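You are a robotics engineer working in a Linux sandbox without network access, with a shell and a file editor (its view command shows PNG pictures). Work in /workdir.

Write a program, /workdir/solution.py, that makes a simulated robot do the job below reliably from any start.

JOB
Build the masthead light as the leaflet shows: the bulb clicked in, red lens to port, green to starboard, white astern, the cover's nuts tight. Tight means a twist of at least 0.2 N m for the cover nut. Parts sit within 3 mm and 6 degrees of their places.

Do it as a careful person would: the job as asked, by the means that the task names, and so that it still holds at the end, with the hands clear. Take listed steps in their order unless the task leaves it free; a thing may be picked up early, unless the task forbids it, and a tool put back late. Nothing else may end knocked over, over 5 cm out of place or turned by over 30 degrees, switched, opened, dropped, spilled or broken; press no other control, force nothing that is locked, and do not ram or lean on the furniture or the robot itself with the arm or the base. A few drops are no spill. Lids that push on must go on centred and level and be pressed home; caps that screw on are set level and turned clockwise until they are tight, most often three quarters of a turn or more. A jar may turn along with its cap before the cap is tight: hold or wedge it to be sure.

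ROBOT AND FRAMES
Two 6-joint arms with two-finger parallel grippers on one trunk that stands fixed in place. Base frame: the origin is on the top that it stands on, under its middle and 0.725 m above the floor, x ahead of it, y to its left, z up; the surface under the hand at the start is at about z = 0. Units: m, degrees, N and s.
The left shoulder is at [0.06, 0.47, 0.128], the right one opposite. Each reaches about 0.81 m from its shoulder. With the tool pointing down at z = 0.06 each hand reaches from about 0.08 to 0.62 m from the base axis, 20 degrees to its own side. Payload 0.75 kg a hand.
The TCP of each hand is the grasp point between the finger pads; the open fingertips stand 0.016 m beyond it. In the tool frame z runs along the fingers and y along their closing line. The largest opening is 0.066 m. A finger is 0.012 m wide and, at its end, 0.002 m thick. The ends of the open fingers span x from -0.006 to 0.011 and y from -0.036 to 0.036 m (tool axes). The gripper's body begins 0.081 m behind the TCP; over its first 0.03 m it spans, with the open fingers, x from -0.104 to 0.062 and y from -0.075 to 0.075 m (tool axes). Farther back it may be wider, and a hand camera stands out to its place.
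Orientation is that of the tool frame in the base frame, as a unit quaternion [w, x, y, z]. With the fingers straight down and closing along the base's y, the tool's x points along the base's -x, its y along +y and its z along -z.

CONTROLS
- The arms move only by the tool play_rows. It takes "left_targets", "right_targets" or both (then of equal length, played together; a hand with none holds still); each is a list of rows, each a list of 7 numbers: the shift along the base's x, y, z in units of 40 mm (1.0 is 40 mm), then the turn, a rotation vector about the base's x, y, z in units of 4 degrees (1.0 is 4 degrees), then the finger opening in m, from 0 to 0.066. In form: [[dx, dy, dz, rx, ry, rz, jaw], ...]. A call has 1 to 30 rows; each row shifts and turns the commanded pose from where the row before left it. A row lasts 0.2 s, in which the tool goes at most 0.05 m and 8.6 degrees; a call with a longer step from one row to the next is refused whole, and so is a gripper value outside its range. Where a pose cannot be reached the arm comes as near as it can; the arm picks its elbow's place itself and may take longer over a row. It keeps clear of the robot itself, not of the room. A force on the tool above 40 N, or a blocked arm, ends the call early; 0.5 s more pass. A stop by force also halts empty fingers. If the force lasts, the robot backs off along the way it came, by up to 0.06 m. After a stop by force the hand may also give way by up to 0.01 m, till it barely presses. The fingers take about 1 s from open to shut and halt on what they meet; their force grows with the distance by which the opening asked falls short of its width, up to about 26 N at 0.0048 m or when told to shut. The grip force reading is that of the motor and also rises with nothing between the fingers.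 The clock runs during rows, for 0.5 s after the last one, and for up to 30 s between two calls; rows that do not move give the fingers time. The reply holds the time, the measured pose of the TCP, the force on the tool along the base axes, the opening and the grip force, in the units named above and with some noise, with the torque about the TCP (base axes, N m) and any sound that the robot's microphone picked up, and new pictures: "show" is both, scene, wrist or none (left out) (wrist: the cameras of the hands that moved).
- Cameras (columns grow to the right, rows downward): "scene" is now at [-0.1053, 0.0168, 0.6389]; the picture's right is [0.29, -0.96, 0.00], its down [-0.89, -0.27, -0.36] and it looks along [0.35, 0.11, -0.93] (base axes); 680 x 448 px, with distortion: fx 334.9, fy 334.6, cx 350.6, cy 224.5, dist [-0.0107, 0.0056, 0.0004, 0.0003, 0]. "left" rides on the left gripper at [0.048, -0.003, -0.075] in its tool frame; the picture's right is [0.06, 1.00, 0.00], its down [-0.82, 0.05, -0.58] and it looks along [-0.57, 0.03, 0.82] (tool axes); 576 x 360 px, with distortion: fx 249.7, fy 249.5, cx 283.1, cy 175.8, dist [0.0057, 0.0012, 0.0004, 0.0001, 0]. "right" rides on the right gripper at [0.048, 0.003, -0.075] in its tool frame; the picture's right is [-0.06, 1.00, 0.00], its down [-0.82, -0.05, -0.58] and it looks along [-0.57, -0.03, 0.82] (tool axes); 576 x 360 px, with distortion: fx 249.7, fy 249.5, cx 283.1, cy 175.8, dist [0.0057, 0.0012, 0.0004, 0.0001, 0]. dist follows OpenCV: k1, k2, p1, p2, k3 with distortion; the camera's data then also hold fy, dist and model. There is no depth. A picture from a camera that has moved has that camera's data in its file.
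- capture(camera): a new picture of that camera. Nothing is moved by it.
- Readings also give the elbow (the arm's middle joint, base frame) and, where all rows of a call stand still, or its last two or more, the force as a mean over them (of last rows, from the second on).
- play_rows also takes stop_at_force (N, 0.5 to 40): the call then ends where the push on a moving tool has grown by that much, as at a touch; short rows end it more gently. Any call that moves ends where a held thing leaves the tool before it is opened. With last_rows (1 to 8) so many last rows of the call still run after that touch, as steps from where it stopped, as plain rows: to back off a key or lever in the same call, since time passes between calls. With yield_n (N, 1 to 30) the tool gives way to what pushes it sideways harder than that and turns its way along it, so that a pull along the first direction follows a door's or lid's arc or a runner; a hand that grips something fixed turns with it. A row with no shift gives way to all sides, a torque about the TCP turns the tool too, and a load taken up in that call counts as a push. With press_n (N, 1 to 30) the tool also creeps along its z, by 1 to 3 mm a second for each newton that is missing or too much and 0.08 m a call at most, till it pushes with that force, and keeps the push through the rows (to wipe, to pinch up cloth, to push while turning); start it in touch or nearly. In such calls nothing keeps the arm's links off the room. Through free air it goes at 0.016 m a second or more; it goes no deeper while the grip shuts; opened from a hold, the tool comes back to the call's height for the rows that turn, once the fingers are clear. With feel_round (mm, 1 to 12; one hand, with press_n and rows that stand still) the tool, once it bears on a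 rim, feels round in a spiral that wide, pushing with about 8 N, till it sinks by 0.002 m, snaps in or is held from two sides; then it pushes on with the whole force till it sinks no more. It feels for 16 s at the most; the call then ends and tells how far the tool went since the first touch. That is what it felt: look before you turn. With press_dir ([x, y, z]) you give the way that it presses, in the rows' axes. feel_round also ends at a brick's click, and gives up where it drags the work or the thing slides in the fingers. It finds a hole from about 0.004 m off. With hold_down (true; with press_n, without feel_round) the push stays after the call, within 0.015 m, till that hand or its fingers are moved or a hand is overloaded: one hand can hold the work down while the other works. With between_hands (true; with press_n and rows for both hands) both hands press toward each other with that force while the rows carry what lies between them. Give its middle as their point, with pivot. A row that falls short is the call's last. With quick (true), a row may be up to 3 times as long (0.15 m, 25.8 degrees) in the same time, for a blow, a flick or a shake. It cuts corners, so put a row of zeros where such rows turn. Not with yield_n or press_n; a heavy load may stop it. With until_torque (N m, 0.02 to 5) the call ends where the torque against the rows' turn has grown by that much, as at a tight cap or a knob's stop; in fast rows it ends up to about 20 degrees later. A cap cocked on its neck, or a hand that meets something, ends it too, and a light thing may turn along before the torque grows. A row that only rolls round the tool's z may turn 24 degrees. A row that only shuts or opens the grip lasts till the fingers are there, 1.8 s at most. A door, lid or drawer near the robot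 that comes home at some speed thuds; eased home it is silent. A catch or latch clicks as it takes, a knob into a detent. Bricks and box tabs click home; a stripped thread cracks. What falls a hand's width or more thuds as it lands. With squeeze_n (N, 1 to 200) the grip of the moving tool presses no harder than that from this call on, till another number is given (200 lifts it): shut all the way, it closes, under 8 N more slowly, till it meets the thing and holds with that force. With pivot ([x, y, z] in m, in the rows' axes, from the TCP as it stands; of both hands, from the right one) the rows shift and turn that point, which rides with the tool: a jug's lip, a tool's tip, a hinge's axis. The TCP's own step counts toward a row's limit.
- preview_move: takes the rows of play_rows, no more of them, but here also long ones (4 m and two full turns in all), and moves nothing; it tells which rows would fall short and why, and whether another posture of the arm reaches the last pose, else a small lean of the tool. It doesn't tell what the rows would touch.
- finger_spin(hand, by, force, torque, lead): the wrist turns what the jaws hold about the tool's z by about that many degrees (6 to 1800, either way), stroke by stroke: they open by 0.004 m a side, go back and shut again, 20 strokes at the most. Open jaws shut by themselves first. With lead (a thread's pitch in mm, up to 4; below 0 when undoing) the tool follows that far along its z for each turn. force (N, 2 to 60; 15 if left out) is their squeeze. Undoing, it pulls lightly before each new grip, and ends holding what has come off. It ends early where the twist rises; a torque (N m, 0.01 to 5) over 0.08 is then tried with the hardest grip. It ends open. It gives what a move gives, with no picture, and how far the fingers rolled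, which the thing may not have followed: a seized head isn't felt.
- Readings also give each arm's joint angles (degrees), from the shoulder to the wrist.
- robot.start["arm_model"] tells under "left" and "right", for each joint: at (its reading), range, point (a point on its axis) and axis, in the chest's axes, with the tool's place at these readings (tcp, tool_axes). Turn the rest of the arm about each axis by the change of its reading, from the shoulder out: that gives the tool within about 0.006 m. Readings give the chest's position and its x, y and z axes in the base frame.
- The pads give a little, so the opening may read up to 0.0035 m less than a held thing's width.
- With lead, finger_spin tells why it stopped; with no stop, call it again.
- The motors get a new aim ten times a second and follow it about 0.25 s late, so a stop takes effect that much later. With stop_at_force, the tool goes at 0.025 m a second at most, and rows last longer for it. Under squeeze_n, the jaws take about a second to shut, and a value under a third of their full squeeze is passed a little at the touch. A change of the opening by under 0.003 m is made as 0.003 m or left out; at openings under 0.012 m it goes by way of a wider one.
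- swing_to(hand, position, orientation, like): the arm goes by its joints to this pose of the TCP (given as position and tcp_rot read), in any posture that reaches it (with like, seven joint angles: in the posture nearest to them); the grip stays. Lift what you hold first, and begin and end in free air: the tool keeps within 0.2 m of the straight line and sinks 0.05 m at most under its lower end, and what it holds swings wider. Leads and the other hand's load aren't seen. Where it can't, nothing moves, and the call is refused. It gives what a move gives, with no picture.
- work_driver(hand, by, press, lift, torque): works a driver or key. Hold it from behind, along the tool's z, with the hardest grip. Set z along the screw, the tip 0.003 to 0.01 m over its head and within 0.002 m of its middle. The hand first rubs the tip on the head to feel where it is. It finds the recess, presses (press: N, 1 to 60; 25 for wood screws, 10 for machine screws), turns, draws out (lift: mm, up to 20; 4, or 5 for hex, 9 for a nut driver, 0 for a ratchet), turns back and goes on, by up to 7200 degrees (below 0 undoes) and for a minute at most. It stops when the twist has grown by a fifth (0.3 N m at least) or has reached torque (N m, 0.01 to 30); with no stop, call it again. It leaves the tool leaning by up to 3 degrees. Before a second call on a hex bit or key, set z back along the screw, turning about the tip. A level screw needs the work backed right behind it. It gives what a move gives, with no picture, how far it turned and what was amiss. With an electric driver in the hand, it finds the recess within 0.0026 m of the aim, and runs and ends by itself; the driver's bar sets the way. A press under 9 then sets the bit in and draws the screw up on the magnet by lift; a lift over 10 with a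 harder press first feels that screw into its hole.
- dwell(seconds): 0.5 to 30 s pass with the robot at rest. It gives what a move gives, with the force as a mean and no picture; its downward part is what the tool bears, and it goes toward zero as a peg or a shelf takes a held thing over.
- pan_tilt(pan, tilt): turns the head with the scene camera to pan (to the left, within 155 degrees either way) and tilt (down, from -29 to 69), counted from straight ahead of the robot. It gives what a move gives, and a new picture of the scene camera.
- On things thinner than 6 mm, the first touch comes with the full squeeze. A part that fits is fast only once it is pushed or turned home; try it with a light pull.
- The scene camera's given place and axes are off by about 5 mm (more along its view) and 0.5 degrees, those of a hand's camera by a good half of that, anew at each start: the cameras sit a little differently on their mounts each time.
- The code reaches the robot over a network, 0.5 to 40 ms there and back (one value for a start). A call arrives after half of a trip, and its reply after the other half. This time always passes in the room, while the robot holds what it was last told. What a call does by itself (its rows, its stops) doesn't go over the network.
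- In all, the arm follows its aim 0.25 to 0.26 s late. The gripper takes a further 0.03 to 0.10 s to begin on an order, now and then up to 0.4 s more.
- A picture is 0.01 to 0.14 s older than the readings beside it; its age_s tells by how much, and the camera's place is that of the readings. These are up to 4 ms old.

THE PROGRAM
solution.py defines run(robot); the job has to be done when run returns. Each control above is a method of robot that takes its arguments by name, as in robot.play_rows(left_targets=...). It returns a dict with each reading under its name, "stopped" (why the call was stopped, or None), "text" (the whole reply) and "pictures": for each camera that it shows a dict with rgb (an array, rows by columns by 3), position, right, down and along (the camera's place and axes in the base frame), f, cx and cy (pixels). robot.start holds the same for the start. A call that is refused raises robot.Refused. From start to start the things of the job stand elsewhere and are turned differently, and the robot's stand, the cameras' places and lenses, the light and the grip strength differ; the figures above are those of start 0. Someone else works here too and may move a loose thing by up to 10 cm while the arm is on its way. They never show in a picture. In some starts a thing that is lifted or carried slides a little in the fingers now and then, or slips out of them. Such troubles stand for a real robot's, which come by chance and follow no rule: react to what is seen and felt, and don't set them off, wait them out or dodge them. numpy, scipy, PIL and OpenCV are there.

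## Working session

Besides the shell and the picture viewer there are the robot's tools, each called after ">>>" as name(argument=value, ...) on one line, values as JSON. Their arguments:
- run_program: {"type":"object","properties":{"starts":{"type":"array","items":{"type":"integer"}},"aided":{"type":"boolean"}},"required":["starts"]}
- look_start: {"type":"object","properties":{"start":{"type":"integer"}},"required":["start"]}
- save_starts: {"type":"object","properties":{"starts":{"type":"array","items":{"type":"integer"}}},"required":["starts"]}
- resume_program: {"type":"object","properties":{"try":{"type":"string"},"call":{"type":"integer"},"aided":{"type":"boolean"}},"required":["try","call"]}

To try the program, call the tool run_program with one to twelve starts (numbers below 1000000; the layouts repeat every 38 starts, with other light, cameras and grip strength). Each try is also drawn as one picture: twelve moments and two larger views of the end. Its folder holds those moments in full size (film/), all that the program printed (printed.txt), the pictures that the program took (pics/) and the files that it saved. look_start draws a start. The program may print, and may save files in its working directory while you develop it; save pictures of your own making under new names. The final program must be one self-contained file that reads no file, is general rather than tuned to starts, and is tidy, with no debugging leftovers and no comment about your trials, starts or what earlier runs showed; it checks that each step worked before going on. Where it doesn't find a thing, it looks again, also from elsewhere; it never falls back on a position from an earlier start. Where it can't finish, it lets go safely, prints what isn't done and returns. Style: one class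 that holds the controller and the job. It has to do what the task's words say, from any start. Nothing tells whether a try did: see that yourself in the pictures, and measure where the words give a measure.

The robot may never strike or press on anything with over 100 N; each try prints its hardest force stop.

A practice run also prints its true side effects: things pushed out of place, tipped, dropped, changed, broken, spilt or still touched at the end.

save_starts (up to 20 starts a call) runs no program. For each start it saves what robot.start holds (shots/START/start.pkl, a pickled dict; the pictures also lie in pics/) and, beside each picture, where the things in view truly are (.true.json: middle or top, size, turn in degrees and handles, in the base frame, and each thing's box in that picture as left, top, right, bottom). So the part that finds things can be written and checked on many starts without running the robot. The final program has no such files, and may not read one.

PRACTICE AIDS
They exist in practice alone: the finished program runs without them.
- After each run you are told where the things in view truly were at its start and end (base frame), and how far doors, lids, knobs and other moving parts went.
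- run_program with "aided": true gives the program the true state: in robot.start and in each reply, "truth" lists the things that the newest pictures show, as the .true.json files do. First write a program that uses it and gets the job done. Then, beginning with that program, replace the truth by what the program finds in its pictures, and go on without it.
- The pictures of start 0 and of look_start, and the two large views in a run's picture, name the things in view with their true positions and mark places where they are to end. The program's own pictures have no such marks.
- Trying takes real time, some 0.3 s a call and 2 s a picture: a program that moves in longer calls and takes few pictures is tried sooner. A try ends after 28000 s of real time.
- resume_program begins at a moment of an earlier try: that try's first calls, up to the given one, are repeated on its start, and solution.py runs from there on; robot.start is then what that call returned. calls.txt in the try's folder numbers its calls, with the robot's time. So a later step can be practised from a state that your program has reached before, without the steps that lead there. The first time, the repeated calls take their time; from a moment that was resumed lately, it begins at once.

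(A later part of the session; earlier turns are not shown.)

View /workdir/view/m.png

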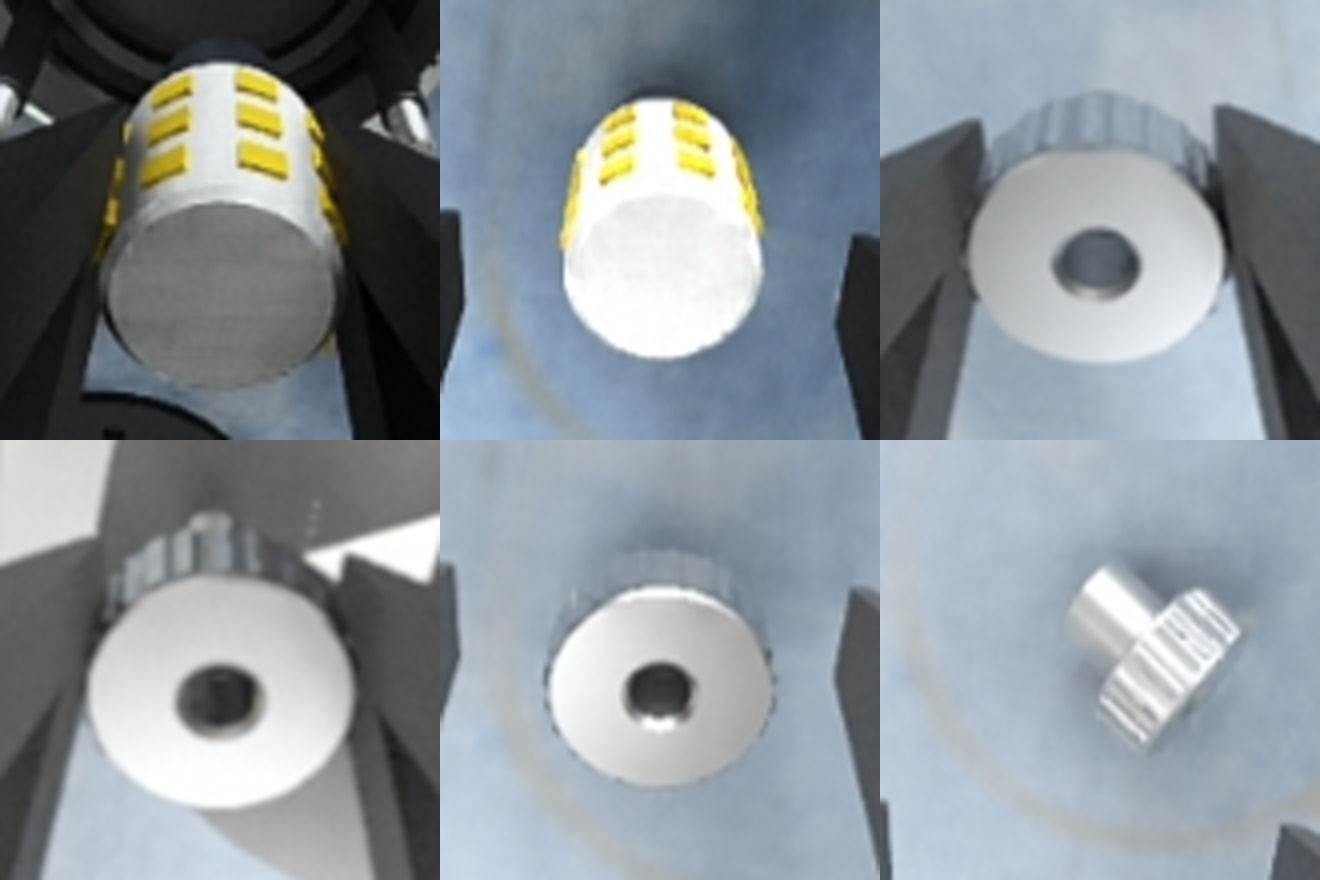

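```bash
cd /workdir && ls && wc -l src/*.py dev/*.py tools/* && cat tools/build.sh && cat src/a_base.py src/b_parts.py
```

```text
__pycache__
dev
pics
runs
shots
solution.py
src
start0
tools
view
    94 src/a_base.py
    91 src/b_parts.py
   244 src/c_vision.py
   182 src/d_arm.py
    99 src/e_plan.py
   470 src/f_job.py
    61 dev/ba.py
    18 dev/cam.py
    99 dev/core1.py
    44 dev/dbg.py
    41 dev/fitk.py
    37 dev/geo.py
    51 dev/kba.py
    36 dev/kin.py
    26 dev/lib0.py
    23 dev/lib1.py
    25 dev/x1.py
    11 dev/x2.py
    17 dev/x3.py
     4 tools/build.sh
     3 tools/ed.py
    59 tools/fing.py
    11 tools/fing2.py
    30 tools/geom.py
    35 tools/jm.py
     3 tools/lib.py
    13 tools/mont.py
    18 tools/old.py
    16 tools/refit.py
    11 tools/rm.py
    34 tools/rv.py
    13 tools/summ.py
    19 tools/t_plan.py
    24 tools/t_scene.py
     3 tools/tr.sh
  1965 total
#!/bin/bash
cd /workdir
if [ "$1" = final ]; then cat src/*.py | grep -v '#DBG' > solution.py; else cat src/*.py dev/dbg.py > solution.py; fi
python -m py_compile solution.py && wc -l solution.py
"""Builds the masthead light: bulb, red, green and white lens, cover, three nuts.

The scene camera finds the parts. Each arm calibrates itself on the table's
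texture and measures a part with its hand camera before and after gripping it.
The arm nearer to the light builds; parts that it cannot take upright are first
moved to a free spot. Lengths are in metres and angles in radians; poses are
4 x 4 matrices.
"""
from itertools import combinations, product
from types import SimpleNamespace as Record

import cv2
import numpy as np
from numpy.linalg import inv, norm
from scipy import ndimage
from scipy.spatial import ConvexHull
from scipy.spatial.transform import Rotation

MM = 0.001
DEG = np.pi / 180
UP = np.array([0.0, 0.0, 1.0])


# ------------------------------------------------------------------ geometry

def pose(turn=(0, 0, 0), place=(0, 0, 0)):
    """Pose from a rotation vector and a position."""
    matrix = np.eye(4)
    matrix[:3, :3] = cv2.Rodrigues(np.array(turn, float))[0]
    matrix[:3, 3] = place
    return matrix


def about_y(angle):
    return pose((0, angle, 0))


def about_z(angle):
    return pose((0, 0, angle))


def shift(x=0.0, y=0.0, z=0.0):
    return pose(place=(x, y, z))


def nudge(step):
    """Pose from six numbers: a shift, then a rotation vector."""
    return pose(step[3:], step[:3])


def difference(goal, start):
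    """Shift and rotation vector, in the outer axes, from one pose to another."""
    turn = Rotation.from_matrix(goal[:3, :3] @ start[:3, :3].T).as_rotvec()
    return np.r_[goal[:3, 3] - start[:3, 3], turn]


def doubts(shifts, turns):
    """Expected size of a pose's error, from mm and degrees."""
    return np.r_[np.ones(3) * shifts * MM, np.ones(3) * turns * DEG]


def apply(matrix, points):
    return points @ matrix[:3, :3].T + matrix[:3, 3]


def tilt(matrix):
    """Angle between a pose's z axis and the vertical."""
    return np.arccos(np.clip(matrix[..., 2, 2], -1, 1))


def ramp(values, zero, one):
    return np.clip((values - zero) / (one - zero), 0, 1)


def around(count):
    return np.arange(count) * 2 * np.pi / count


def arc(radius, angles):
    return radius * np.c_[np.cos(angles), np.sin(angles)]


def circle(radius, centre=(0, 0)):
    return arc(radius, around(24 + int(radius))) + centre


def rectangle(x0, x1, y0, y1):
    return np.array([(x0, y0), (x1, y0), (x1, y1), (x0, y1)])


def prism(outline, low, high):
    """Lower and upper rim of an upright solid; outline anticlockwise, in mm."""
    return np.array([[(x, y, z) for x, y in outline] for z in (low, high)]) * MM


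# --------------------------------------------------------------------- parts
# Each kind of part has its origin under its middle, z up as it is fitted.
#   solids   convex pieces of its body
#   cues     colours in which solids stand out from what is around them
#   edges    solids whose edges are fitted to close pictures
#   rests    poses in which it can lie on the table, upright first
#   grasps   poses of the tool on it; with the final ones it can be fitted
#   width    what the fingers read on it; opening: how wide they come and go
#   entry    height over its seat from which it must go straight down

PAD_X = 0.0022


def grasps(yaws, leans, tips, place=np.eye(4), pad=0.0):
    """Tool poses with the pads over a place and the fingertips at a height in mm."""
    return [place @ about_z(yaw) @ shift(z=(tips + 7 * abs(np.cos(lean)) + 6 * abs(np.sin(lean))) * MM)
            @ about_y(np.pi - lean) @ shift(-pad, 0, -0.009)
            for yaw in yaws for lean in np.array(leans) * DEG]


def part_kind(axis=0.0, tint=np.eye(3), **fields):
    kind = Record(axis=axis, tint=tint, **fields)
    kind.grasps = np.array(kind.grasps)
    kind.final = (kind.grasps[:, 2, 2] < -0.999) & (norm(kind.grasps[:, :2, 3], axis=1) < 0.005)
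    return kind


def lens(colour, half_angle, tint):
    angles = np.linspace(-half_angle, half_angle, 13) * DEG
    outer, inner = (arc(radius, angles) - (RING, 0) for radius in (RING + 2, RING - 2))
    wall, brim = ([prism([outer[i], outer[i + 2], inner[i + 2], inner[i]], low, 50) for i in range(0, 12, 2)]
                  for low in (0, 42))
    places = [shift(-RING * MM) @ about_z(angle * DEG) @ shift(RING * MM) for angle in (0, -28, 28)]
    return part_kind(
        name=colour + " lens", radius=0.04, round=False, width=0.0035, opening=0.028, entry=0.011,
        axis=-RING * MM, tint=[tint], solids=wall, edges=[prism(np.r_[outer, inner[::-1]], 0, 50)], rests=[np.eye(4)],
        cues=[("white", brim), ("plain", wall)] if colour == "white" else [(colour, wall)],
        grasps=sum((grasps(around(2) + 90 * DEG, range(-40, 41, 10), 28, place, PAD_X) for place in places), []))


RING = 42.5
POSTS = arc(RING, np.array([0, -112.5, 112.5]) * DEG)
PLATE = prism(rectangle(-85, 85, -85, 85), 0, 5)
DISH = prism(circle(57), 37.5, 58)
LIGHT = Record(
    name="light", radius=0.085, round=False, axis=0.0, tint=np.eye(3), rests=[np.eye(4)],
    solids=[PLATE, DISH] + [prism(circle(4, post), 58, 116) for post in POSTS],
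    edges=[prism(rectangle(-84.5, 84.5, -84.5, 84.5), 4.8, 4.8), prism(circle(12.3), 62, 62)],
    cues=[("dark", [DISH]), ("plain", [PLATE]), ("red", [prism(rectangle(-18, 42, 63, 81), 5, 5)]),
          ("green", [prism(rectangle(-18, 42, -81, -63), 5, 5)])])

BULB_BODY = prism(circle(10.4), 16, 44)
BULB_FOOT = prism(circle(7.5), 0, 16)
BULB = part_kind(
    name="bulb", radius=0.016, round=True, width=0.0195, opening=0.038, entry=0.015,
    solids=[BULB_BODY, BULB_FOOT], edges=[BULB_BODY],
    rests=[np.eye(4), shift(-0.028, 0, 0.0103) @ about_y(90 * DEG)],
    cues=[("white", [BULB_BODY]), ("plain", [BULB_BODY, BULB_FOOT]), ("yellow", [BULB_BODY])],
    grasps=grasps(around(18), range(-90, 91, 15), 24))

COVER_DISC = prism(circle(56.6), 0, 6)
ARROW = prism([(15, -8.5), (32, 0), (15, 8.5)], 6.1, 6.1)
COVER = part_kind(
    name="cover", radius=0.057, round=False, width=0.023, opening=0.046, entry=0.019,
    solids=[COVER_DISC, prism(circle(12), 6, 19)], rests=[np.eye(4)],
    edges=[COVER_DISC, ARROW] + [prism(circle(3.9, post), 6, 6) for post in POSTS],
    cues=[("plain", [COVER_DISC]), ("dark", [COVER_DISC]), ("bright", [ARROW])],
    grasps=grasps(around(18), range(-40, 41, 10), 8.5))
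COVER.final &= COVER.grasps[:, 0, 0] > 0.7  # the hand camera must see the arrow

NUT_HEAD = prism(circle(12.1), 12, 22.5)
NUT_NECK = prism(circle(6.5), 0, 12)
NUT_HOLE = prism(circle(3.3), 22.7, 22.7)
NUT = part_kind(
    name="nut", radius=0.014, round=True, width=0.0235, opening=0.038, entry=0.013,
    solids=[NUT_HEAD, NUT_NECK], edges=[NUT_HEAD, NUT_HOLE], rests=[np.eye(4)],
    cues=[("plain", [prism(circle(12), 20, 23)]), ("dark", [NUT_HOLE])],
    grasps=grasps(around(18), range(-40, 41, 10), 7))

RED = lens("red", 48.8, (1, -1, 0))
GREEN = lens("green", 48.8, (-1, 1.3, -0.3))
WHITE = lens("white", 60, (0.6, 0.2, 0))

# The leaflet's steps: each part with its seat on the light, whose x points to the bow.
STEPS = ([(BULB, shift(z=0.05))]
         + [(kind, about_z(bearing * DEG) @ shift(RING * MM, 0, 0.05))
            for kind, bearing in ((RED, 56.25), (GREEN, -56.25), (WHITE, 180))]
         + [(COVER, shift(z=0.1))]
         + [(NUT, shift(*post * MM, 0.106)) for post in POSTS])
```

```bash
cd /workdir && cat src/c_vision.py
```

```text
# -------------------------------------------------------------------- vision
# A plan is a picture redrawn on a grid in the table's plane.

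CELL = 0.002
CORNER = np.array([-0.06, -0.56])
GRID = np.dstack(np.meshgrid(CORNER[0] + CELL * np.arange(400),
                             CORNER[1] + CELL * np.arange(610), 0.0))
FINGER = np.r_[prism(rectangle(-2.5, 9.5, -0.3, 3.5), 17, 17)[0], prism(rectangle(-30, 26, 3, 36), -60, -60)[0]]


def project(picture, points):
    local = apply(inv(picture.pose), points)
    x, y = (local[..., i] / np.maximum(local[..., 2], 1e-3) for i in (0, 1))
    k1, k2, p1, p2 = picture.distortion[:4]
    square = np.minimum(x * x + y * y, 4)
    gain = 1 + k1 * square + k2 * square ** 2 + 2 * p1 * y + 2 * p2 * x
    bent = np.stack([x * gain + p2 * square, y * gain + p1 * square], -1)
    return bent * picture.focal + picture.centre


def sample(image, pixels):
    return cv2.remap(image, pixels.astype(np.float32), None, cv2.INTER_LINEAR,
                     borderMode=cv2.BORDER_REPLICATE)


def behind(corners, eye, points):
    """Which points a convex solid hides from an eye; those on its near side aren't hidden."""
    faces = np.unique(ConvexHull(corners.reshape(-1, 3)).equations.round(6), axis=0)
    start, end = (place @ faces[:, :3].T + faces[:, 3] + 0.3 * MM for place in (eye, points))
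    share = start / np.where(start == end, 1e-9, start - end)
    enters = np.where(start >= end, share, 0).max(1)
    return enters < np.where(start < end, share, 1).min(1, initial=1)


def in_sight(picture, points):
    """Which points lie inside the picture and not behind a finger."""
    pixels = project(picture, points)
    seen = np.all((pixels > 3) & (pixels < np.array(picture.image.shape[1::-1]) - 4), -1)
    for side in (-1, 1) if picture.arm else ():
        seen[seen] = ~behind((FINGER + (0, picture.width / 2, 0)) * (1, side, 1), picture.arm.camera[:3, 3],
                             apply(picture.arm.camera @ inv(picture.pose), points[seen]))
    return seen


def to_cells(points):
    return (points[..., :2] - CORNER) / CELL


def cast(picture, points):
    """Where the camera sees points against the table."""
    eye = picture.pose[:3, 3]
    return eye + (points - eye) * eye[2] / np.maximum(eye[2] - points[..., 2:], 0.01)


def draw(solids, size=GRID.shape[:2]):
    """Mask of convex solids whose corners are given in cells."""
    mask = np.zeros(size, np.uint8)
    for corners in solids:
        cv2.fillConvexPoly(mask, cv2.convexHull(np.round(corners.reshape(-1, 2) * 16).astype(np.int32)), 1, shift=4)
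    return mask


def silhouette(picture, part):
    return draw([to_cells(cast(picture, apply(part.pose, solid))) for solid in part.kind.solids]) > 0


def distance_to(mask):
    return cv2.distanceTransform((~mask).view(np.uint8), cv2.DIST_L2, 5) * CELL


def thick_parts(mask, radius):
    """What is left of a mask where a disc fits into it."""
    return distance_to(distance_to(~mask) > radius) <= radius


def disc(radius):
    return cv2.getStructuringElement(cv2.MORPH_ELLIPSE, (2 * round(radius / CELL) + 1,) * 2)


def blur(image, sigma):
    return cv2.GaussianBlur(image.astype(np.float32), (0, 0), sigma)


def make_plan(picture):
    """Colour maps of a picture, relative to the table's own colour."""
    seen = in_sight(picture, GRID)
    red, green, blue = cv2.split(sample(np.log(blur(picture.image, 0.5)), project(picture, GRID)))
    level = (red + green + blue) / 3
    table = seen & (blue - red >= np.percentile((blue - red)[seen], 60))
    warm, lime = (tone - np.median(tone[table]) for tone in (red - blue, green - (red + blue) / 2))
    level -= np.median(level[table])
    plain = ramp(warm, 0.10, 0.21)
    maps = {"warm": warm, "plain": plain, "bright": level / 0.8, "dark": -level / 0.3,
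            "white": plain * ramp(level, 0.05, 0.35), "yellow": 4 * ramp(warm, 0.30, 0.50) * (lime > 0),
            "red": ramp(red - green, 0.25, 0.55), "green": ramp(lime, 0.10, 0.30) * (green > red)}
    return Record(picture=picture, seen=seen, maps=maps, covered=blur(plain + maps["green"], 1) > 0.7)


def match(plan, kind, rest, near, reach):
    """Best score and pose of a part, turned as given, within reach of a point."""
    where = shift(*near) @ rest
    steps = round(reach / CELL)
    score = 1.0
    for colour, solids in kind.cues:
        rims = [to_cells(cast(plan.picture, apply(where, solid))) for solid in solids]
        low = np.floor(np.hstack(rims).min((0, 1))) - 4
        size = (np.ceil(np.hstack(rims).max((0, 1))) - low + 5).astype(int)
        fine = draw([(rim - low) * 3 + 1 for rim in rims], size[::-1] * 3).astype(np.float32)
        inside = cv2.resize(fine, size, interpolation=cv2.INTER_AREA)
        outside = cv2.dilate(inside, disc(0.006)) - inside
        window = [cv2.getRectSubPix(image, size + 2 * steps, low + (size - 1) / 2)
                  for image in (plan.maps[colour], plan.seen.view(np.uint8))]
        values, seen = window[0], window[1].astype(np.float32)
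        means, shares = [], []
        for mask in (inside, outside):
            shares.append(cv2.matchTemplate(seen, mask / mask.sum(), cv2.TM_CCORR))
            means.append(cv2.matchTemplate(values * seen, mask / mask.sum(), cv2.TM_CCORR)
                         / np.maximum(shares[-1], 1e-3))
        score *= np.tanh(1.5 * np.maximum(means[0] - means[1], 0)) * ramp(np.minimum(*shares), 0.15, 0.7)
    row, column = np.unravel_index(score.argmax(), score.shape)
    return (score.max() ** (1 / len(kind.cues)),
            shift((column - steps) * CELL, (row - steps) * CELL) @ where)


def locate(plan, kind, near, reach):
    """The best sighting of a part near a point, in any of its resting poses."""
    found = []
    for index, rest in enumerate(kind.rests):
        symmetric = kind.round and abs(rest[2, 2]) > 0.99
        spot, span, yaws = near, reach, around(1 if symmetric else 18)
        for spread in (10, 6, 2):
            tries = [(*match(plan, kind, about_z(yaw) @ rest, spot, span), yaw) for yaw in yaws]
            score, where, yaw = max(tries, key=lambda entry: entry[0])
            spot, span = (where @ inv(rest))[:2, 3], 0.01
            yaws = [yaw] if symmetric else yaw + np.arange(-2, 3) * spread * DEG
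        found.append(Record(kind=kind, rest=index, pose=where, spot=spot, score=score))
    return max(found, key=lambda part: part.score - 0.03 * bool(part.rest))


def detect(plan, kind, least):
    """Sightings of a kind of part anywhere in a plan, best first."""
    colour = plan.maps[kind.cues[0][0]] * plan.seen
    sigma = 0.45 * kind.radius / CELL
    blobs = blur(colour, sigma) - blur(colour, 2 * sigma)
    peaks = (blobs == ndimage.maximum_filter(blobs, round(1.5 * kind.radius / CELL))) & (blobs > max(0.02, 0.25 * blobs.max()))
    seeds = GRID[peaks][np.argsort(-blobs[peaks])][:25 if kind is NUT else 12 if kind.radius > 0.05 else 4]
    found = []
    for part in sorted((locate(plan, kind, seed[:2], 0.02 + kind.radius / 2) for seed in seeds),
                       key=lambda part: -part.score):
        if part.score > least and all(norm(part.spot - other.spot) > 0.02 for other in found):
            found.append(part)
    return found


def edge_points(edges):
    """Points every 2 mm along edges, each paired with its edge's direction."""
    along = edges[:, 1] - edges[:, 0]
    counts = np.ceil(norm(along, axis=1) / (2 * MM)).astype(int)
    shares = np.concatenate([(np.arange(count) + 0.5) / count for count in counts])
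    along = np.repeat(along, counts, 0)
    return np.stack([np.repeat(edges[:, 0], counts, 0) + shares[:, None] * along,
                     along / norm(along, axis=1, keepdims=True)], 1)


def outline(kind, eye):
    """The edge points of a part that an eye sees, all in the part's own frame."""
    edges = []
    for low, high in kind.edges:
        ahead = np.roll(low, -1, 0) - low
        facing = np.sum(np.cross(ahead, UP) * (eye - low), 1) > 0
        edges.append(np.stack([high, high + ahead], 1)[facing | (eye[2] > high[0, 2])])
        if high[0, 2] > low[0, 2]:
            edges.append(np.stack([low, low + ahead], 1)[facing | (eye[2] < low[0, 2])])
            edges.append(np.stack([low, high], 1)[facing != np.roll(facing, 1)])
    points = edge_points(np.vstack(edges))
    for solid in kind.solids:
        points = points[~behind(solid, eye, points[:, 0])]
    return points


def edge_gaps(picture, edges, tint, where, pivot, span):
    """For edge points: pixels to the nearest edge in the picture, its strength, the
    point's weight, and how the pixels change when the pose is nudged about a pivot."""
    edges = edges[in_sight(picture, apply(where, edges[:, 0]))]
    if not len(edges):
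        return np.zeros(0), np.zeros(0), np.zeros(0), np.zeros((0, 6))
    points = apply(where, edges[:, 0])
    pixels = project(picture, points)
    tangents = project(picture, apply(where, edges[:, 0] + MM * edges[:, 1])) - pixels
    lengths = norm(tangents, axis=1)
    tangents /= lengths[:, None] + 1e-12
    normals = tangents[:, ::-1] * (1, -1)
    slopes = np.array([np.sum((project(picture, apply(pivot @ nudge(step) @ inv(pivot), points)) - pixels) * normals, 1)
                       for step in 1e-5 * np.eye(6)]).T / 1e-5
    steps = np.arange(-round(4 * span) - 4, round(4 * span) + 5) / 2
    across = pixels[:, None] + steps[:, None] * normals[:, None]
    profile = sum(sample(picture.image, across + side * tangents[:, None]) for side in (-1, 0, 1)) / 3
    steepness = 2 * norm(ndimage.gaussian_filter1d(profile @ np.transpose(tint), 1.2, axis=1, order=1), axis=2)
    before, middle, after = steepness[:, :-2], steepness[:, 1:-1], steepness[:, 2:]
    contrast = middle / profile[:, 1:-1].mean(2)
    merit = (middle >= np.maximum(before, after)) * np.tanh(contrast / 0.3) * np.exp(-0.5 * (steps[1:-1] / span) ** 2)
    best = np.arange(len(points)), merit.argmax(1)
    fraction = (before - after)[best] / np.minimum((before - 2 * middle + after)[best], -1e-6) / 4
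    return steps[1:-1][best[1]] + fraction, ramp(contrast[best], 0.02, 0.08), np.minimum(lengths, 1), slopes


def fit(pictures, edges_from, tint, where, pivot, motions, span, start=None):
    """Nudges a pose about a pivot till its edges lie on those in the pictures.

    edges_from gives the edge points that an eye sees, motions the likely nudges, span
    the likely gaps in pixels, start how much of each motion to begin with. Returns the
    pose, the share of the edges that were found, and how much of each motion it took.
    """
    amounts = np.zeros(len(motions)) if start is None else start
    for reach in np.r_[np.geomspace(span, 1.2, 6), 1.2]:
        now = pivot @ nudge(amounts @ motions) @ inv(pivot) @ where
        found = [edge_gaps(picture, edges_from(apply(inv(now), picture.pose[:3, 3])), tint, now, pivot, reach)
                 for picture in pictures]
        gaps, strength, lengths, slopes = (np.concatenate(column) for column in zip(*found))
        slopes = slopes @ motions.T
        for _ in range(4):
            weighted = slopes.T * lengths * strength / (1 + (gaps / (0.6 * reach)) ** 2) ** 2 / (0.6 * reach) ** 2
            step = np.linalg.solve(weighted @ slopes + np.eye(len(motions)), weighted @ gaps - amounts)
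            amounts, gaps = amounts + step, gaps - slopes @ step
    support = np.sum(lengths * strength * ramp(abs(gaps), 1.4, 0.6)) / max(lengths.sum(), 20)
    return pivot @ nudge(amounts @ motions) @ inv(pivot) @ where, support, amounts


def measure(pictures, kind, where, pivot, doubt, span=4):
    """Fits a part from several first guesses; returns the best pose and its support.

    doubt is the likely error in the pivot's axes; the part may also have turned about its axis.
    """
    axis = inv(pivot) @ where @ shift(kind.axis)
    spin = np.r_[np.cross(axis[:3, 3], axis[:3, 2]), axis[:3, 2]] * (0 if kind.round else 4 * DEG)
    motions = np.array([motion for motion in (*np.diag(doubt), spin) if motion.any()])
    large = np.any(abs(motions) > doubts(1, 1.5), 1)
    starts = [None] + [size * step for step in np.eye(len(motions))[large] for size in (-2.6, -1.3, 1.3, 2.6)]
    fits = [fit(pictures, lambda eye: outline(kind, eye), kind.tint, where, pivot, motions, span, start)
            for start in starts]
    best = max(fits, key=lambda result: result[1] - 0.012 * norm(result[2]))[:2]
    if 'D' in globals(): show(pictures, kind, where, best, pivot, doubt, span)  #DBG
    return best
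```

```bash
cd /workdir && cat src/d_arm.py src/e_plan.py
```

```text
# ----------------------------------------------------------------------- arm

UPPER_ARM = np.array([0.0595, 0.0, 0.3])
FOREARM = 0.3
HAND = 0.1997
REACH = 0.598  # of the wrist from the shoulder, the elbow still a little bent
JOINT_LOW = np.array([-170, -100, 5, -80, 12, -165]) * DEG
JOINT_HIGH = np.array([170, 67, 170, 80, 120, 165]) * DEG
SAG = np.array([0, 0, 0.4, 0, 0.1, 0]) * DEG
SAG_RANGE = np.array([0.7, 1.5, 2.5, 0.7, 1.5, 0.7]) * DEG
PLAY = np.array([0.12, 0.1, 0.25, 0.12, 0.2, 0.15]) * DEG
TOLERANCE = doubts((0.3, 0.3, 1.2), (0.5, 0.5, 0.4))


def make_arm(side):
    sign = -1 if side == "left" else 1
    return Record(side=side, signs=np.array([sign, 1, 1, sign, 1, sign]),
                  shoulder=shift(0.06, -sign * 0.47, 0.128), offsets=np.zeros(6), foot=np.eye(4),
                  sag=SAG, calibrated=False, jaw=0.066, load=None)


def forward(arm, joints):
    """Tool pose as the robot reckons it from its joint angles."""
    q = joints * arm.signs
    return (arm.shoulder @ about_z(q[0]) @ about_y(q[1]) @ pose((0, q[2], 0), UPPER_ARM)
            @ pose(q[3] * UP, FOREARM * UP) @ about_y(q[4]) @ pose(q[5] * UP, HAND * UP))


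def backward(arm, tools):
    """Inverse of forward for one or many poses; out of reach, the arm is stretched."""
    x, y, z = (tools[..., :3, 3] - HAND * tools[..., :3, 2] - arm.shoulder[:3, 3]).T
    upper, crank = norm(UPPER_ARM), np.arctan2(UPPER_ARM[0], UPPER_ARM[2])
    bend = np.arccos(np.clip((x * x + y * y + z * z - upper ** 2 - FOREARM ** 2) / (2 * upper * FOREARM), -1, 1))
    waist = np.arctan2(y, x)
    lift = np.arctan2(np.hypot(x, y), z) - np.arctan2(FOREARM * np.sin(bend), upper + FOREARM * np.cos(bend))
    rest = Rotation.from_euler("ZY", np.stack([waist, lift + bend], -1)).inv().as_matrix() @ tools[..., :3, :3]
    return arm.signs * np.stack([waist, lift - crank, bend + crank, np.arctan2(rest[..., 1, 2], rest[..., 0, 2]),
                                 tilt(rest), np.arctan2(rest[..., 2, 1], -rest[..., 2, 0])], -1)


def true_pose(arm, joints):
    return arm.foot @ forward(arm, joints + arm.offsets)


def joints_for(arm, tool):
    return backward(arm, inv(arm.foot) @ tool) - arm.offsets


def stretch(arm, tools):
    """Distance from the shoulder to the wrist."""
    return norm(tools[..., :3, 3] - HAND * tools[..., :3, 2] - (arm.foot @ arm.shoulder)[:3, 3], axis=-1)


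def bearing_of(arm, place):
    return np.arctan2(place[1] - arm.shoulder[1, 3], place[0] - arm.shoulder[0, 3])


def pointing_down(arm, place, roll=0.0, lean=0.0):
    """Tool pose at a place, pointing outward by lean and rolled about its own axis."""
    return shift(*place) @ about_z(bearing_of(arm, place)) @ about_y(np.pi - lean) @ about_z(roll)


def within_reach(arm, tool, reach=REACH):
    """The tool's pose, pointed outward as far as it takes to get there."""
    lean = Rotation.from_rotvec(0.5 * DEG * -about_z(bearing_of(arm, tool[:3, 3]))[:3, 1]).as_matrix()
    tool = tool.copy()
    for _ in range(140):
        if stretch(arm, tool) < reach and joints_for(arm, tool)[4] < JOINT_HIGH[4]:
            break
        tool[:3, :3] = lean @ tool[:3, :3]
    return tool


def correction(arm, goal):
    """A step toward a goal close by. Joints move in jerks, so it uses as few as will do."""
    tip = arm.load.held if arm.load else shift(z=0.01)
    now = true_pose(arm, arm.joints) @ tip
    miss = difference(goal @ tip, now) / TOLERANCE
    slopes = np.array([difference(true_pose(arm, arm.joints + step) @ tip, now) / TOLERANCE
                       for step in 1e-4 * np.eye(6)]).T / 1e-4
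    jerk = np.sum(slopes ** 2, 0)
    options = []
    for used in np.array(list(product((0, 1), repeat=6))):
        active = slopes * used
        step = np.linalg.solve(active.T @ active + np.diag(0.003 * jerk), active.T @ miss)
        options.append((np.sum((miss - slopes @ step) ** 2) + jerk @ (used * (0.07 * DEG) ** 2 + 0.003 * step ** 2), step))
    return min(options, key=lambda option: option[0])[1], abs(miss).max()


# --------------------------------------------------------------- calibration

# Errors of the joints, of the camera's mount and of the arm's foot.
ARM_DOUBT = np.r_[np.array([1, 1, 1, 2, 4, 4]) * DEG, doubts(0.3, 0.3), doubts((15, 15, 4), (0.4, 0.4, 0))]
FINGER_EDGES = np.array([[(8.8, 3.4, 14), (15.8, 17.55, -20)], [(-1.87, 0.2, 14), (-19.5, 5.1, -35)],
                         [(7, 0.05, 15.95), (-2, 0.05, 15.95)]]) * MM


def camera_on_hand(arm, pictures):
    """The camera's pose on the tool, from the fingers' outline in its pictures."""
    average = Record(**vars(pictures[0]))
    average.image = np.mean([picture.image for picture in pictures], 0)
    average.pose, average.arm = np.eye(4), None
    finger = FINGER_EDGES + (0, average.width / 2, 0)
    return inv(fit([average], lambda eye: edge_points(np.r_[finger, finger * (1, -1, 1)]), np.eye(3),
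                   inv(arm.told_camera), np.eye(4), np.diag(doubts(3, 0.3)), 16)[0])


def table_texture(picture, light):
    """The mottling of the bare table in a picture's plan; zero elsewhere."""
    plan = make_plan(picture)
    bare = distance_to(~plan.seen | plan.covered | silhouette(picture, light)) > 0.006
    near, wide = (blur(plan.maps["warm"] * bare, sigma) / (blur(bare, sigma) + 1e-6) for sigma in (0.8, 4))
    return np.clip(near - wide, -0.04, 0.04) * bare


def pair_up(first, second, half, reach):
    """Places of the same patches of table in two textures; sizes in cells."""
    size = 2 * half + 1
    shared = cv2.blur(((first != 0) & (second != 0)).astype(np.float32), (size, size)) > 0.75
    pairs = []
    for y, x in (np.argwhere(shared[::half, ::half]) * half).tolist():
        score = cv2.matchTemplate(cv2.getRectSubPix(second, (size + 2 * reach,) * 2, (x, y)),
                                  cv2.getRectSubPix(first, (size, size), (x, y)), cv2.TM_CCORR_NORMED)
        _, best, _, (i, j) = cv2.minMaxLoc(score)
        if best > 0.6 and 0 < min(i, j) and max(i, j) < 2 * reach:
            before, after = np.array([[score[j, i + side], score[j + side, i]] for side in (-1, 1)])
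            peak = (i, j) + 0.5 * (before - after) / (before + after - 2 * best - 1e-9)
            pairs.append([GRID[y, x], GRID[y, x] + np.r_[peak - reach, 0] * CELL])
    return np.reshape(pairs, (-1, 2, 3))


def adjust(arm, views, pairs, scene_pose, scene_doubt):
    """Fits an arm's errors and the views' poses so that paired places coincide.

    The last view is the scene's. Returns how many pairs agree in each view.
    """
    index = np.repeat(list(pairs), [len(places) for places in pairs.values()], axis=0)
    start = np.array([view.pose for view in views])[index]
    rays = np.einsum("npji,npj->npi", start[..., :3, :3], np.vstack(list(pairs.values())) - start[..., :3, 3])

    def poses(errors):
        arm.offsets = errors[:6]
        arm.foot = arm.shoulder @ nudge(errors[12:18]) @ inv(arm.shoulder)
        camera = nudge(errors[6:12]) @ arm.camera
        cameras = [true_pose(arm, view.joints) @ camera for view in views[:-1]] + [scene_pose]
        return np.array([view @ nudge(own) for view, own in zip(cameras, errors[18:].reshape(-1, 6))])

    def gaps(errors):
        cameras = poses(errors)[index]
        sight = np.einsum("npij,npj->npi", cameras[..., :3, :3], rays)
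        places = cameras[..., :2, 3] - sight[..., :2] * cameras[..., 2:3, 3] / sight[..., 2:]
        return (places[:, 0] - places[:, 1]) / (0.002 * norm(cameras[..., 2:3, 3], axis=1))

    doubt = np.r_[ARM_DOUBT, np.tile(doubts(0.15, 0.03), len(views) - 1), scene_doubt]
    scaled, unit = np.zeros(len(doubt)), np.eye(len(doubt))
    for tolerance in (30, 10, 3, 1.5, 1.5):
        gap = gaps(scaled * doubt)
        weight = 1 / np.sqrt(1 + (norm(gap, axis=1, keepdims=True) / tolerance) ** 2)
        slopes = np.array([((gaps((scaled + 1e-3 * step) * doubt) - gap) * weight).ravel() / 1e-3 for step in unit])
        scaled -= np.linalg.solve(slopes @ slopes.T + unit, slopes @ (gap * weight).ravel() + scaled)
    errors = scaled * doubt
    agree = norm(gaps(errors), axis=1) < 2
    for view, fitted in zip(views, poses(errors)):
        view.pose = fitted
    arm.camera = nudge(errors[6:12]) @ arm.camera
    arm.dbg = (errors, np.sqrt(np.diag(inv(slopes @ slopes.T + unit))) * doubt, np.median(norm(gap, axis=1)))  #DBG
    return np.bincount(index[agree].ravel(), minlength=len(views))


def calibrate(arm, pictures, scene, scene_doubt, light):
    """Finds an arm's errors from pictures of the table; tells whether it could."""
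    views, scene_pose = pictures + [scene], scene.pose
    camera = camera_on_hand(arm, pictures)
    for half, reach in ((16, 28), (10, 3)):
        arm.camera = camera
        textures = [table_texture(view, light) for view in views]
        pairs = {(i, j): pair_up(textures[i], textures[j], half, reach)
                 for i, j in combinations(range(len(views)), 2)}
        counts = adjust(arm, views, pairs, scene_pose, scene_doubt)
        say("cal", arm.side, counts, "median %.2f" % arm.dbg[2], "\n   ", arm.dbg[0][:18] / np.r_[[DEG] * 6, UNIT, UNIT], "\n   ", arm.dbg[1][:18] / np.r_[[DEG] * 6, UNIT, UNIT])  #DBG
    return np.median(counts) > 40 and counts[-1] > 20


# ------------------------------------------------------------------ planning

MARGINS = np.array([0.002, 0.006, 0.012, 0.022])
MARGIN_COSTS = np.array([np.inf, 3.0, 0.7, 0.2])
STEP_COST = 2.0


def from_point(x, y):
    return np.hypot(GRID[..., 0] - x, GRID[..., 1] - y)


def robot_heights(arms):
    """Height map of the camera's post and the arms' feet."""
    post = np.hypot(np.maximum(GRID[..., 0], 0), GRID[..., 1])
    heights = np.maximum(0.06 * (post < 0.056), 0.6 * (post < 0.03))
    for arm in arms:
        distance = from_point(*arm.shoulder[:2, 3])
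        heights = np.maximum.reduce([heights, 0.025 * (distance < 0.115), 0.17 * (distance < 0.07)])
    return heights


def furniture_heights(plan, light):
    """Height map of what is too large to be a part: the leaflet, pots and blocks."""
    unknown = plan.seen & plan.covered
    backdrop = thick_parts(unknown & (GRID[..., 0] > light.pose[0, 3]), 0.05)
    backdrop = ndimage.grey_closing(backdrop, (80, 1))
    slope = np.minimum(2.0 * CELL * np.cumsum(backdrop, 1), 0.275)
    clutter = thick_parts(unknown, 0.021) & ~backdrop
    wooden = blur(plan.maps["warm"], 3) > 0.45
    return np.maximum(slope, clutter * np.where(distance_to(wooden) < 0.01, 0.015, 0.085))


def with_parts(heights, parts):
    for part in parts:
        for solid in part.kind.solids:
            corners = apply(part.pose, solid)
            heights = np.maximum(heights, draw([to_cells(corners)]) * corners[..., 2].max())
    return heights


def widened(heights):
    """The height map grown by each of the margins; the table itself isn't raised."""
    grown = np.dstack([cv2.dilate(heights.astype(np.float32), disc(margin)) for margin in MARGINS])
    return np.where(grown > 0, grown + MARGINS / 2, 0.001)


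def hand_points(opening):
    """Points on the fingers, their rail, the camera, the bracket and the wrist."""
    points = []
    for z in np.linspace(0.016, -0.064, 11):
        taper = min(0.47 * (0.016 - z), 0.03)
        half, thick = 0.006 + taper, 0.003 + taper
        points += [(PAD_X + x, side * (opening / 2 + y), z)
                   for x in np.linspace(-half, half, 4) for y in (0, thick) for side in (-1, 1)]
    for x0, x1, half, z in ((-22, 22, 75, -68), (22, 62, 12, -68), (-100, -60, 25, -92),
                            (-118, -60, 25, -115), (-35, 35, 35, -150), (-35, 35, 35, -220)):
        points += [(x * MM, y * MM, z * MM) for x in np.linspace(x0, x1, 3)
                   for y in np.linspace(-half, half, 2 + half // 8)]
    return np.array(points)


def grasp_costs(arm, kind, where, obstacles):
    """How awkward each grasp of a part is for an arm; infinite if impossible."""
    tools = where @ kind.grasps
    joints, length = joints_for(arm, tools), stretch(arm, tools)
    possible = (np.all((joints > JOINT_LOW) & (joints < JOINT_HIGH), 1) & (length < REACH)
                & (abs(tools[:, 2, 1]) < 0.1) & (tools[:, 2, 2] < -0.4))
    points = hand_points(kind.opening) @ tools[possible, :3, :3].swapaxes(1, 2) + tools[possible, None, :3, 3]
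    cells = np.clip(np.round(to_cells(points)).astype(int), 0, np.array(GRID.shape[1::-1]) - 1)
    touches = np.any(obstacles[cells[..., 1], cells[..., 0]] > points[..., 2:], 1)
    costs = np.full(len(tools), np.inf)
    costs[possible] = np.where(touches, MARGIN_COSTS, 0).sum(1)
    return (costs + 0.8 * (np.pi - tilt(tools)) + 0.04 * abs(joints[:, 5]) + 0.3 * abs(joints[:, 3])
            + 1.5 * ramp(length, 0.57, REACH) ** 2 + 10 * norm(kind.grasps[:, :2, 3], axis=1))


def plan_leg(arms, part, seat, heights, spots):
    """The first leg of the cheapest way that takes a part to its seat by the first arm.

    Returns the cost, the arm, the grasp and the pose on the table that the leg
    ends in, which is None if it ends in the seat.
    """
    kind, obstacles = part.kind, widened(heights)
    roll = abs(joints_for(arms[0], seat @ kind.grasps)[:, 5])
    seating = np.full((len(arms), 1, len(roll)), np.inf)
    seating[0] = np.where(kind.final & (roll < JOINT_HIGH[5] - 8 * DEG), 0.04 * roll * (not kind.round), np.inf)
    first = np.array([grasp_costs(arm, kind, part.pose, obstacles) for arm in arms])[:, None]
    stops, onward = [], seating
    if spots and np.min(first + seating) > STEP_COST:
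        stops = [shift(*spot) @ about_z(yaw) @ rest for spot in spots for rest in kind.rests for yaw in around(12)]
        costs = np.array([[grasp_costs(arm, kind, stop, obstacles) for stop in stops] for arm in arms])
        for _ in range(3):
            remaining = np.min(costs + onward.min(1, keepdims=True), (0, 2), keepdims=True) + STEP_COST
            onward = np.hstack([seating, costs + remaining])
    total = first + onward
    arm, stop, grasp = np.unravel_index(total.argmin(), total.shape)
    return Record(cost=total.min(), part=part, arm=arms[arm], grasp=kind.grasps[grasp], stop=([None] + stops)[stop])
```

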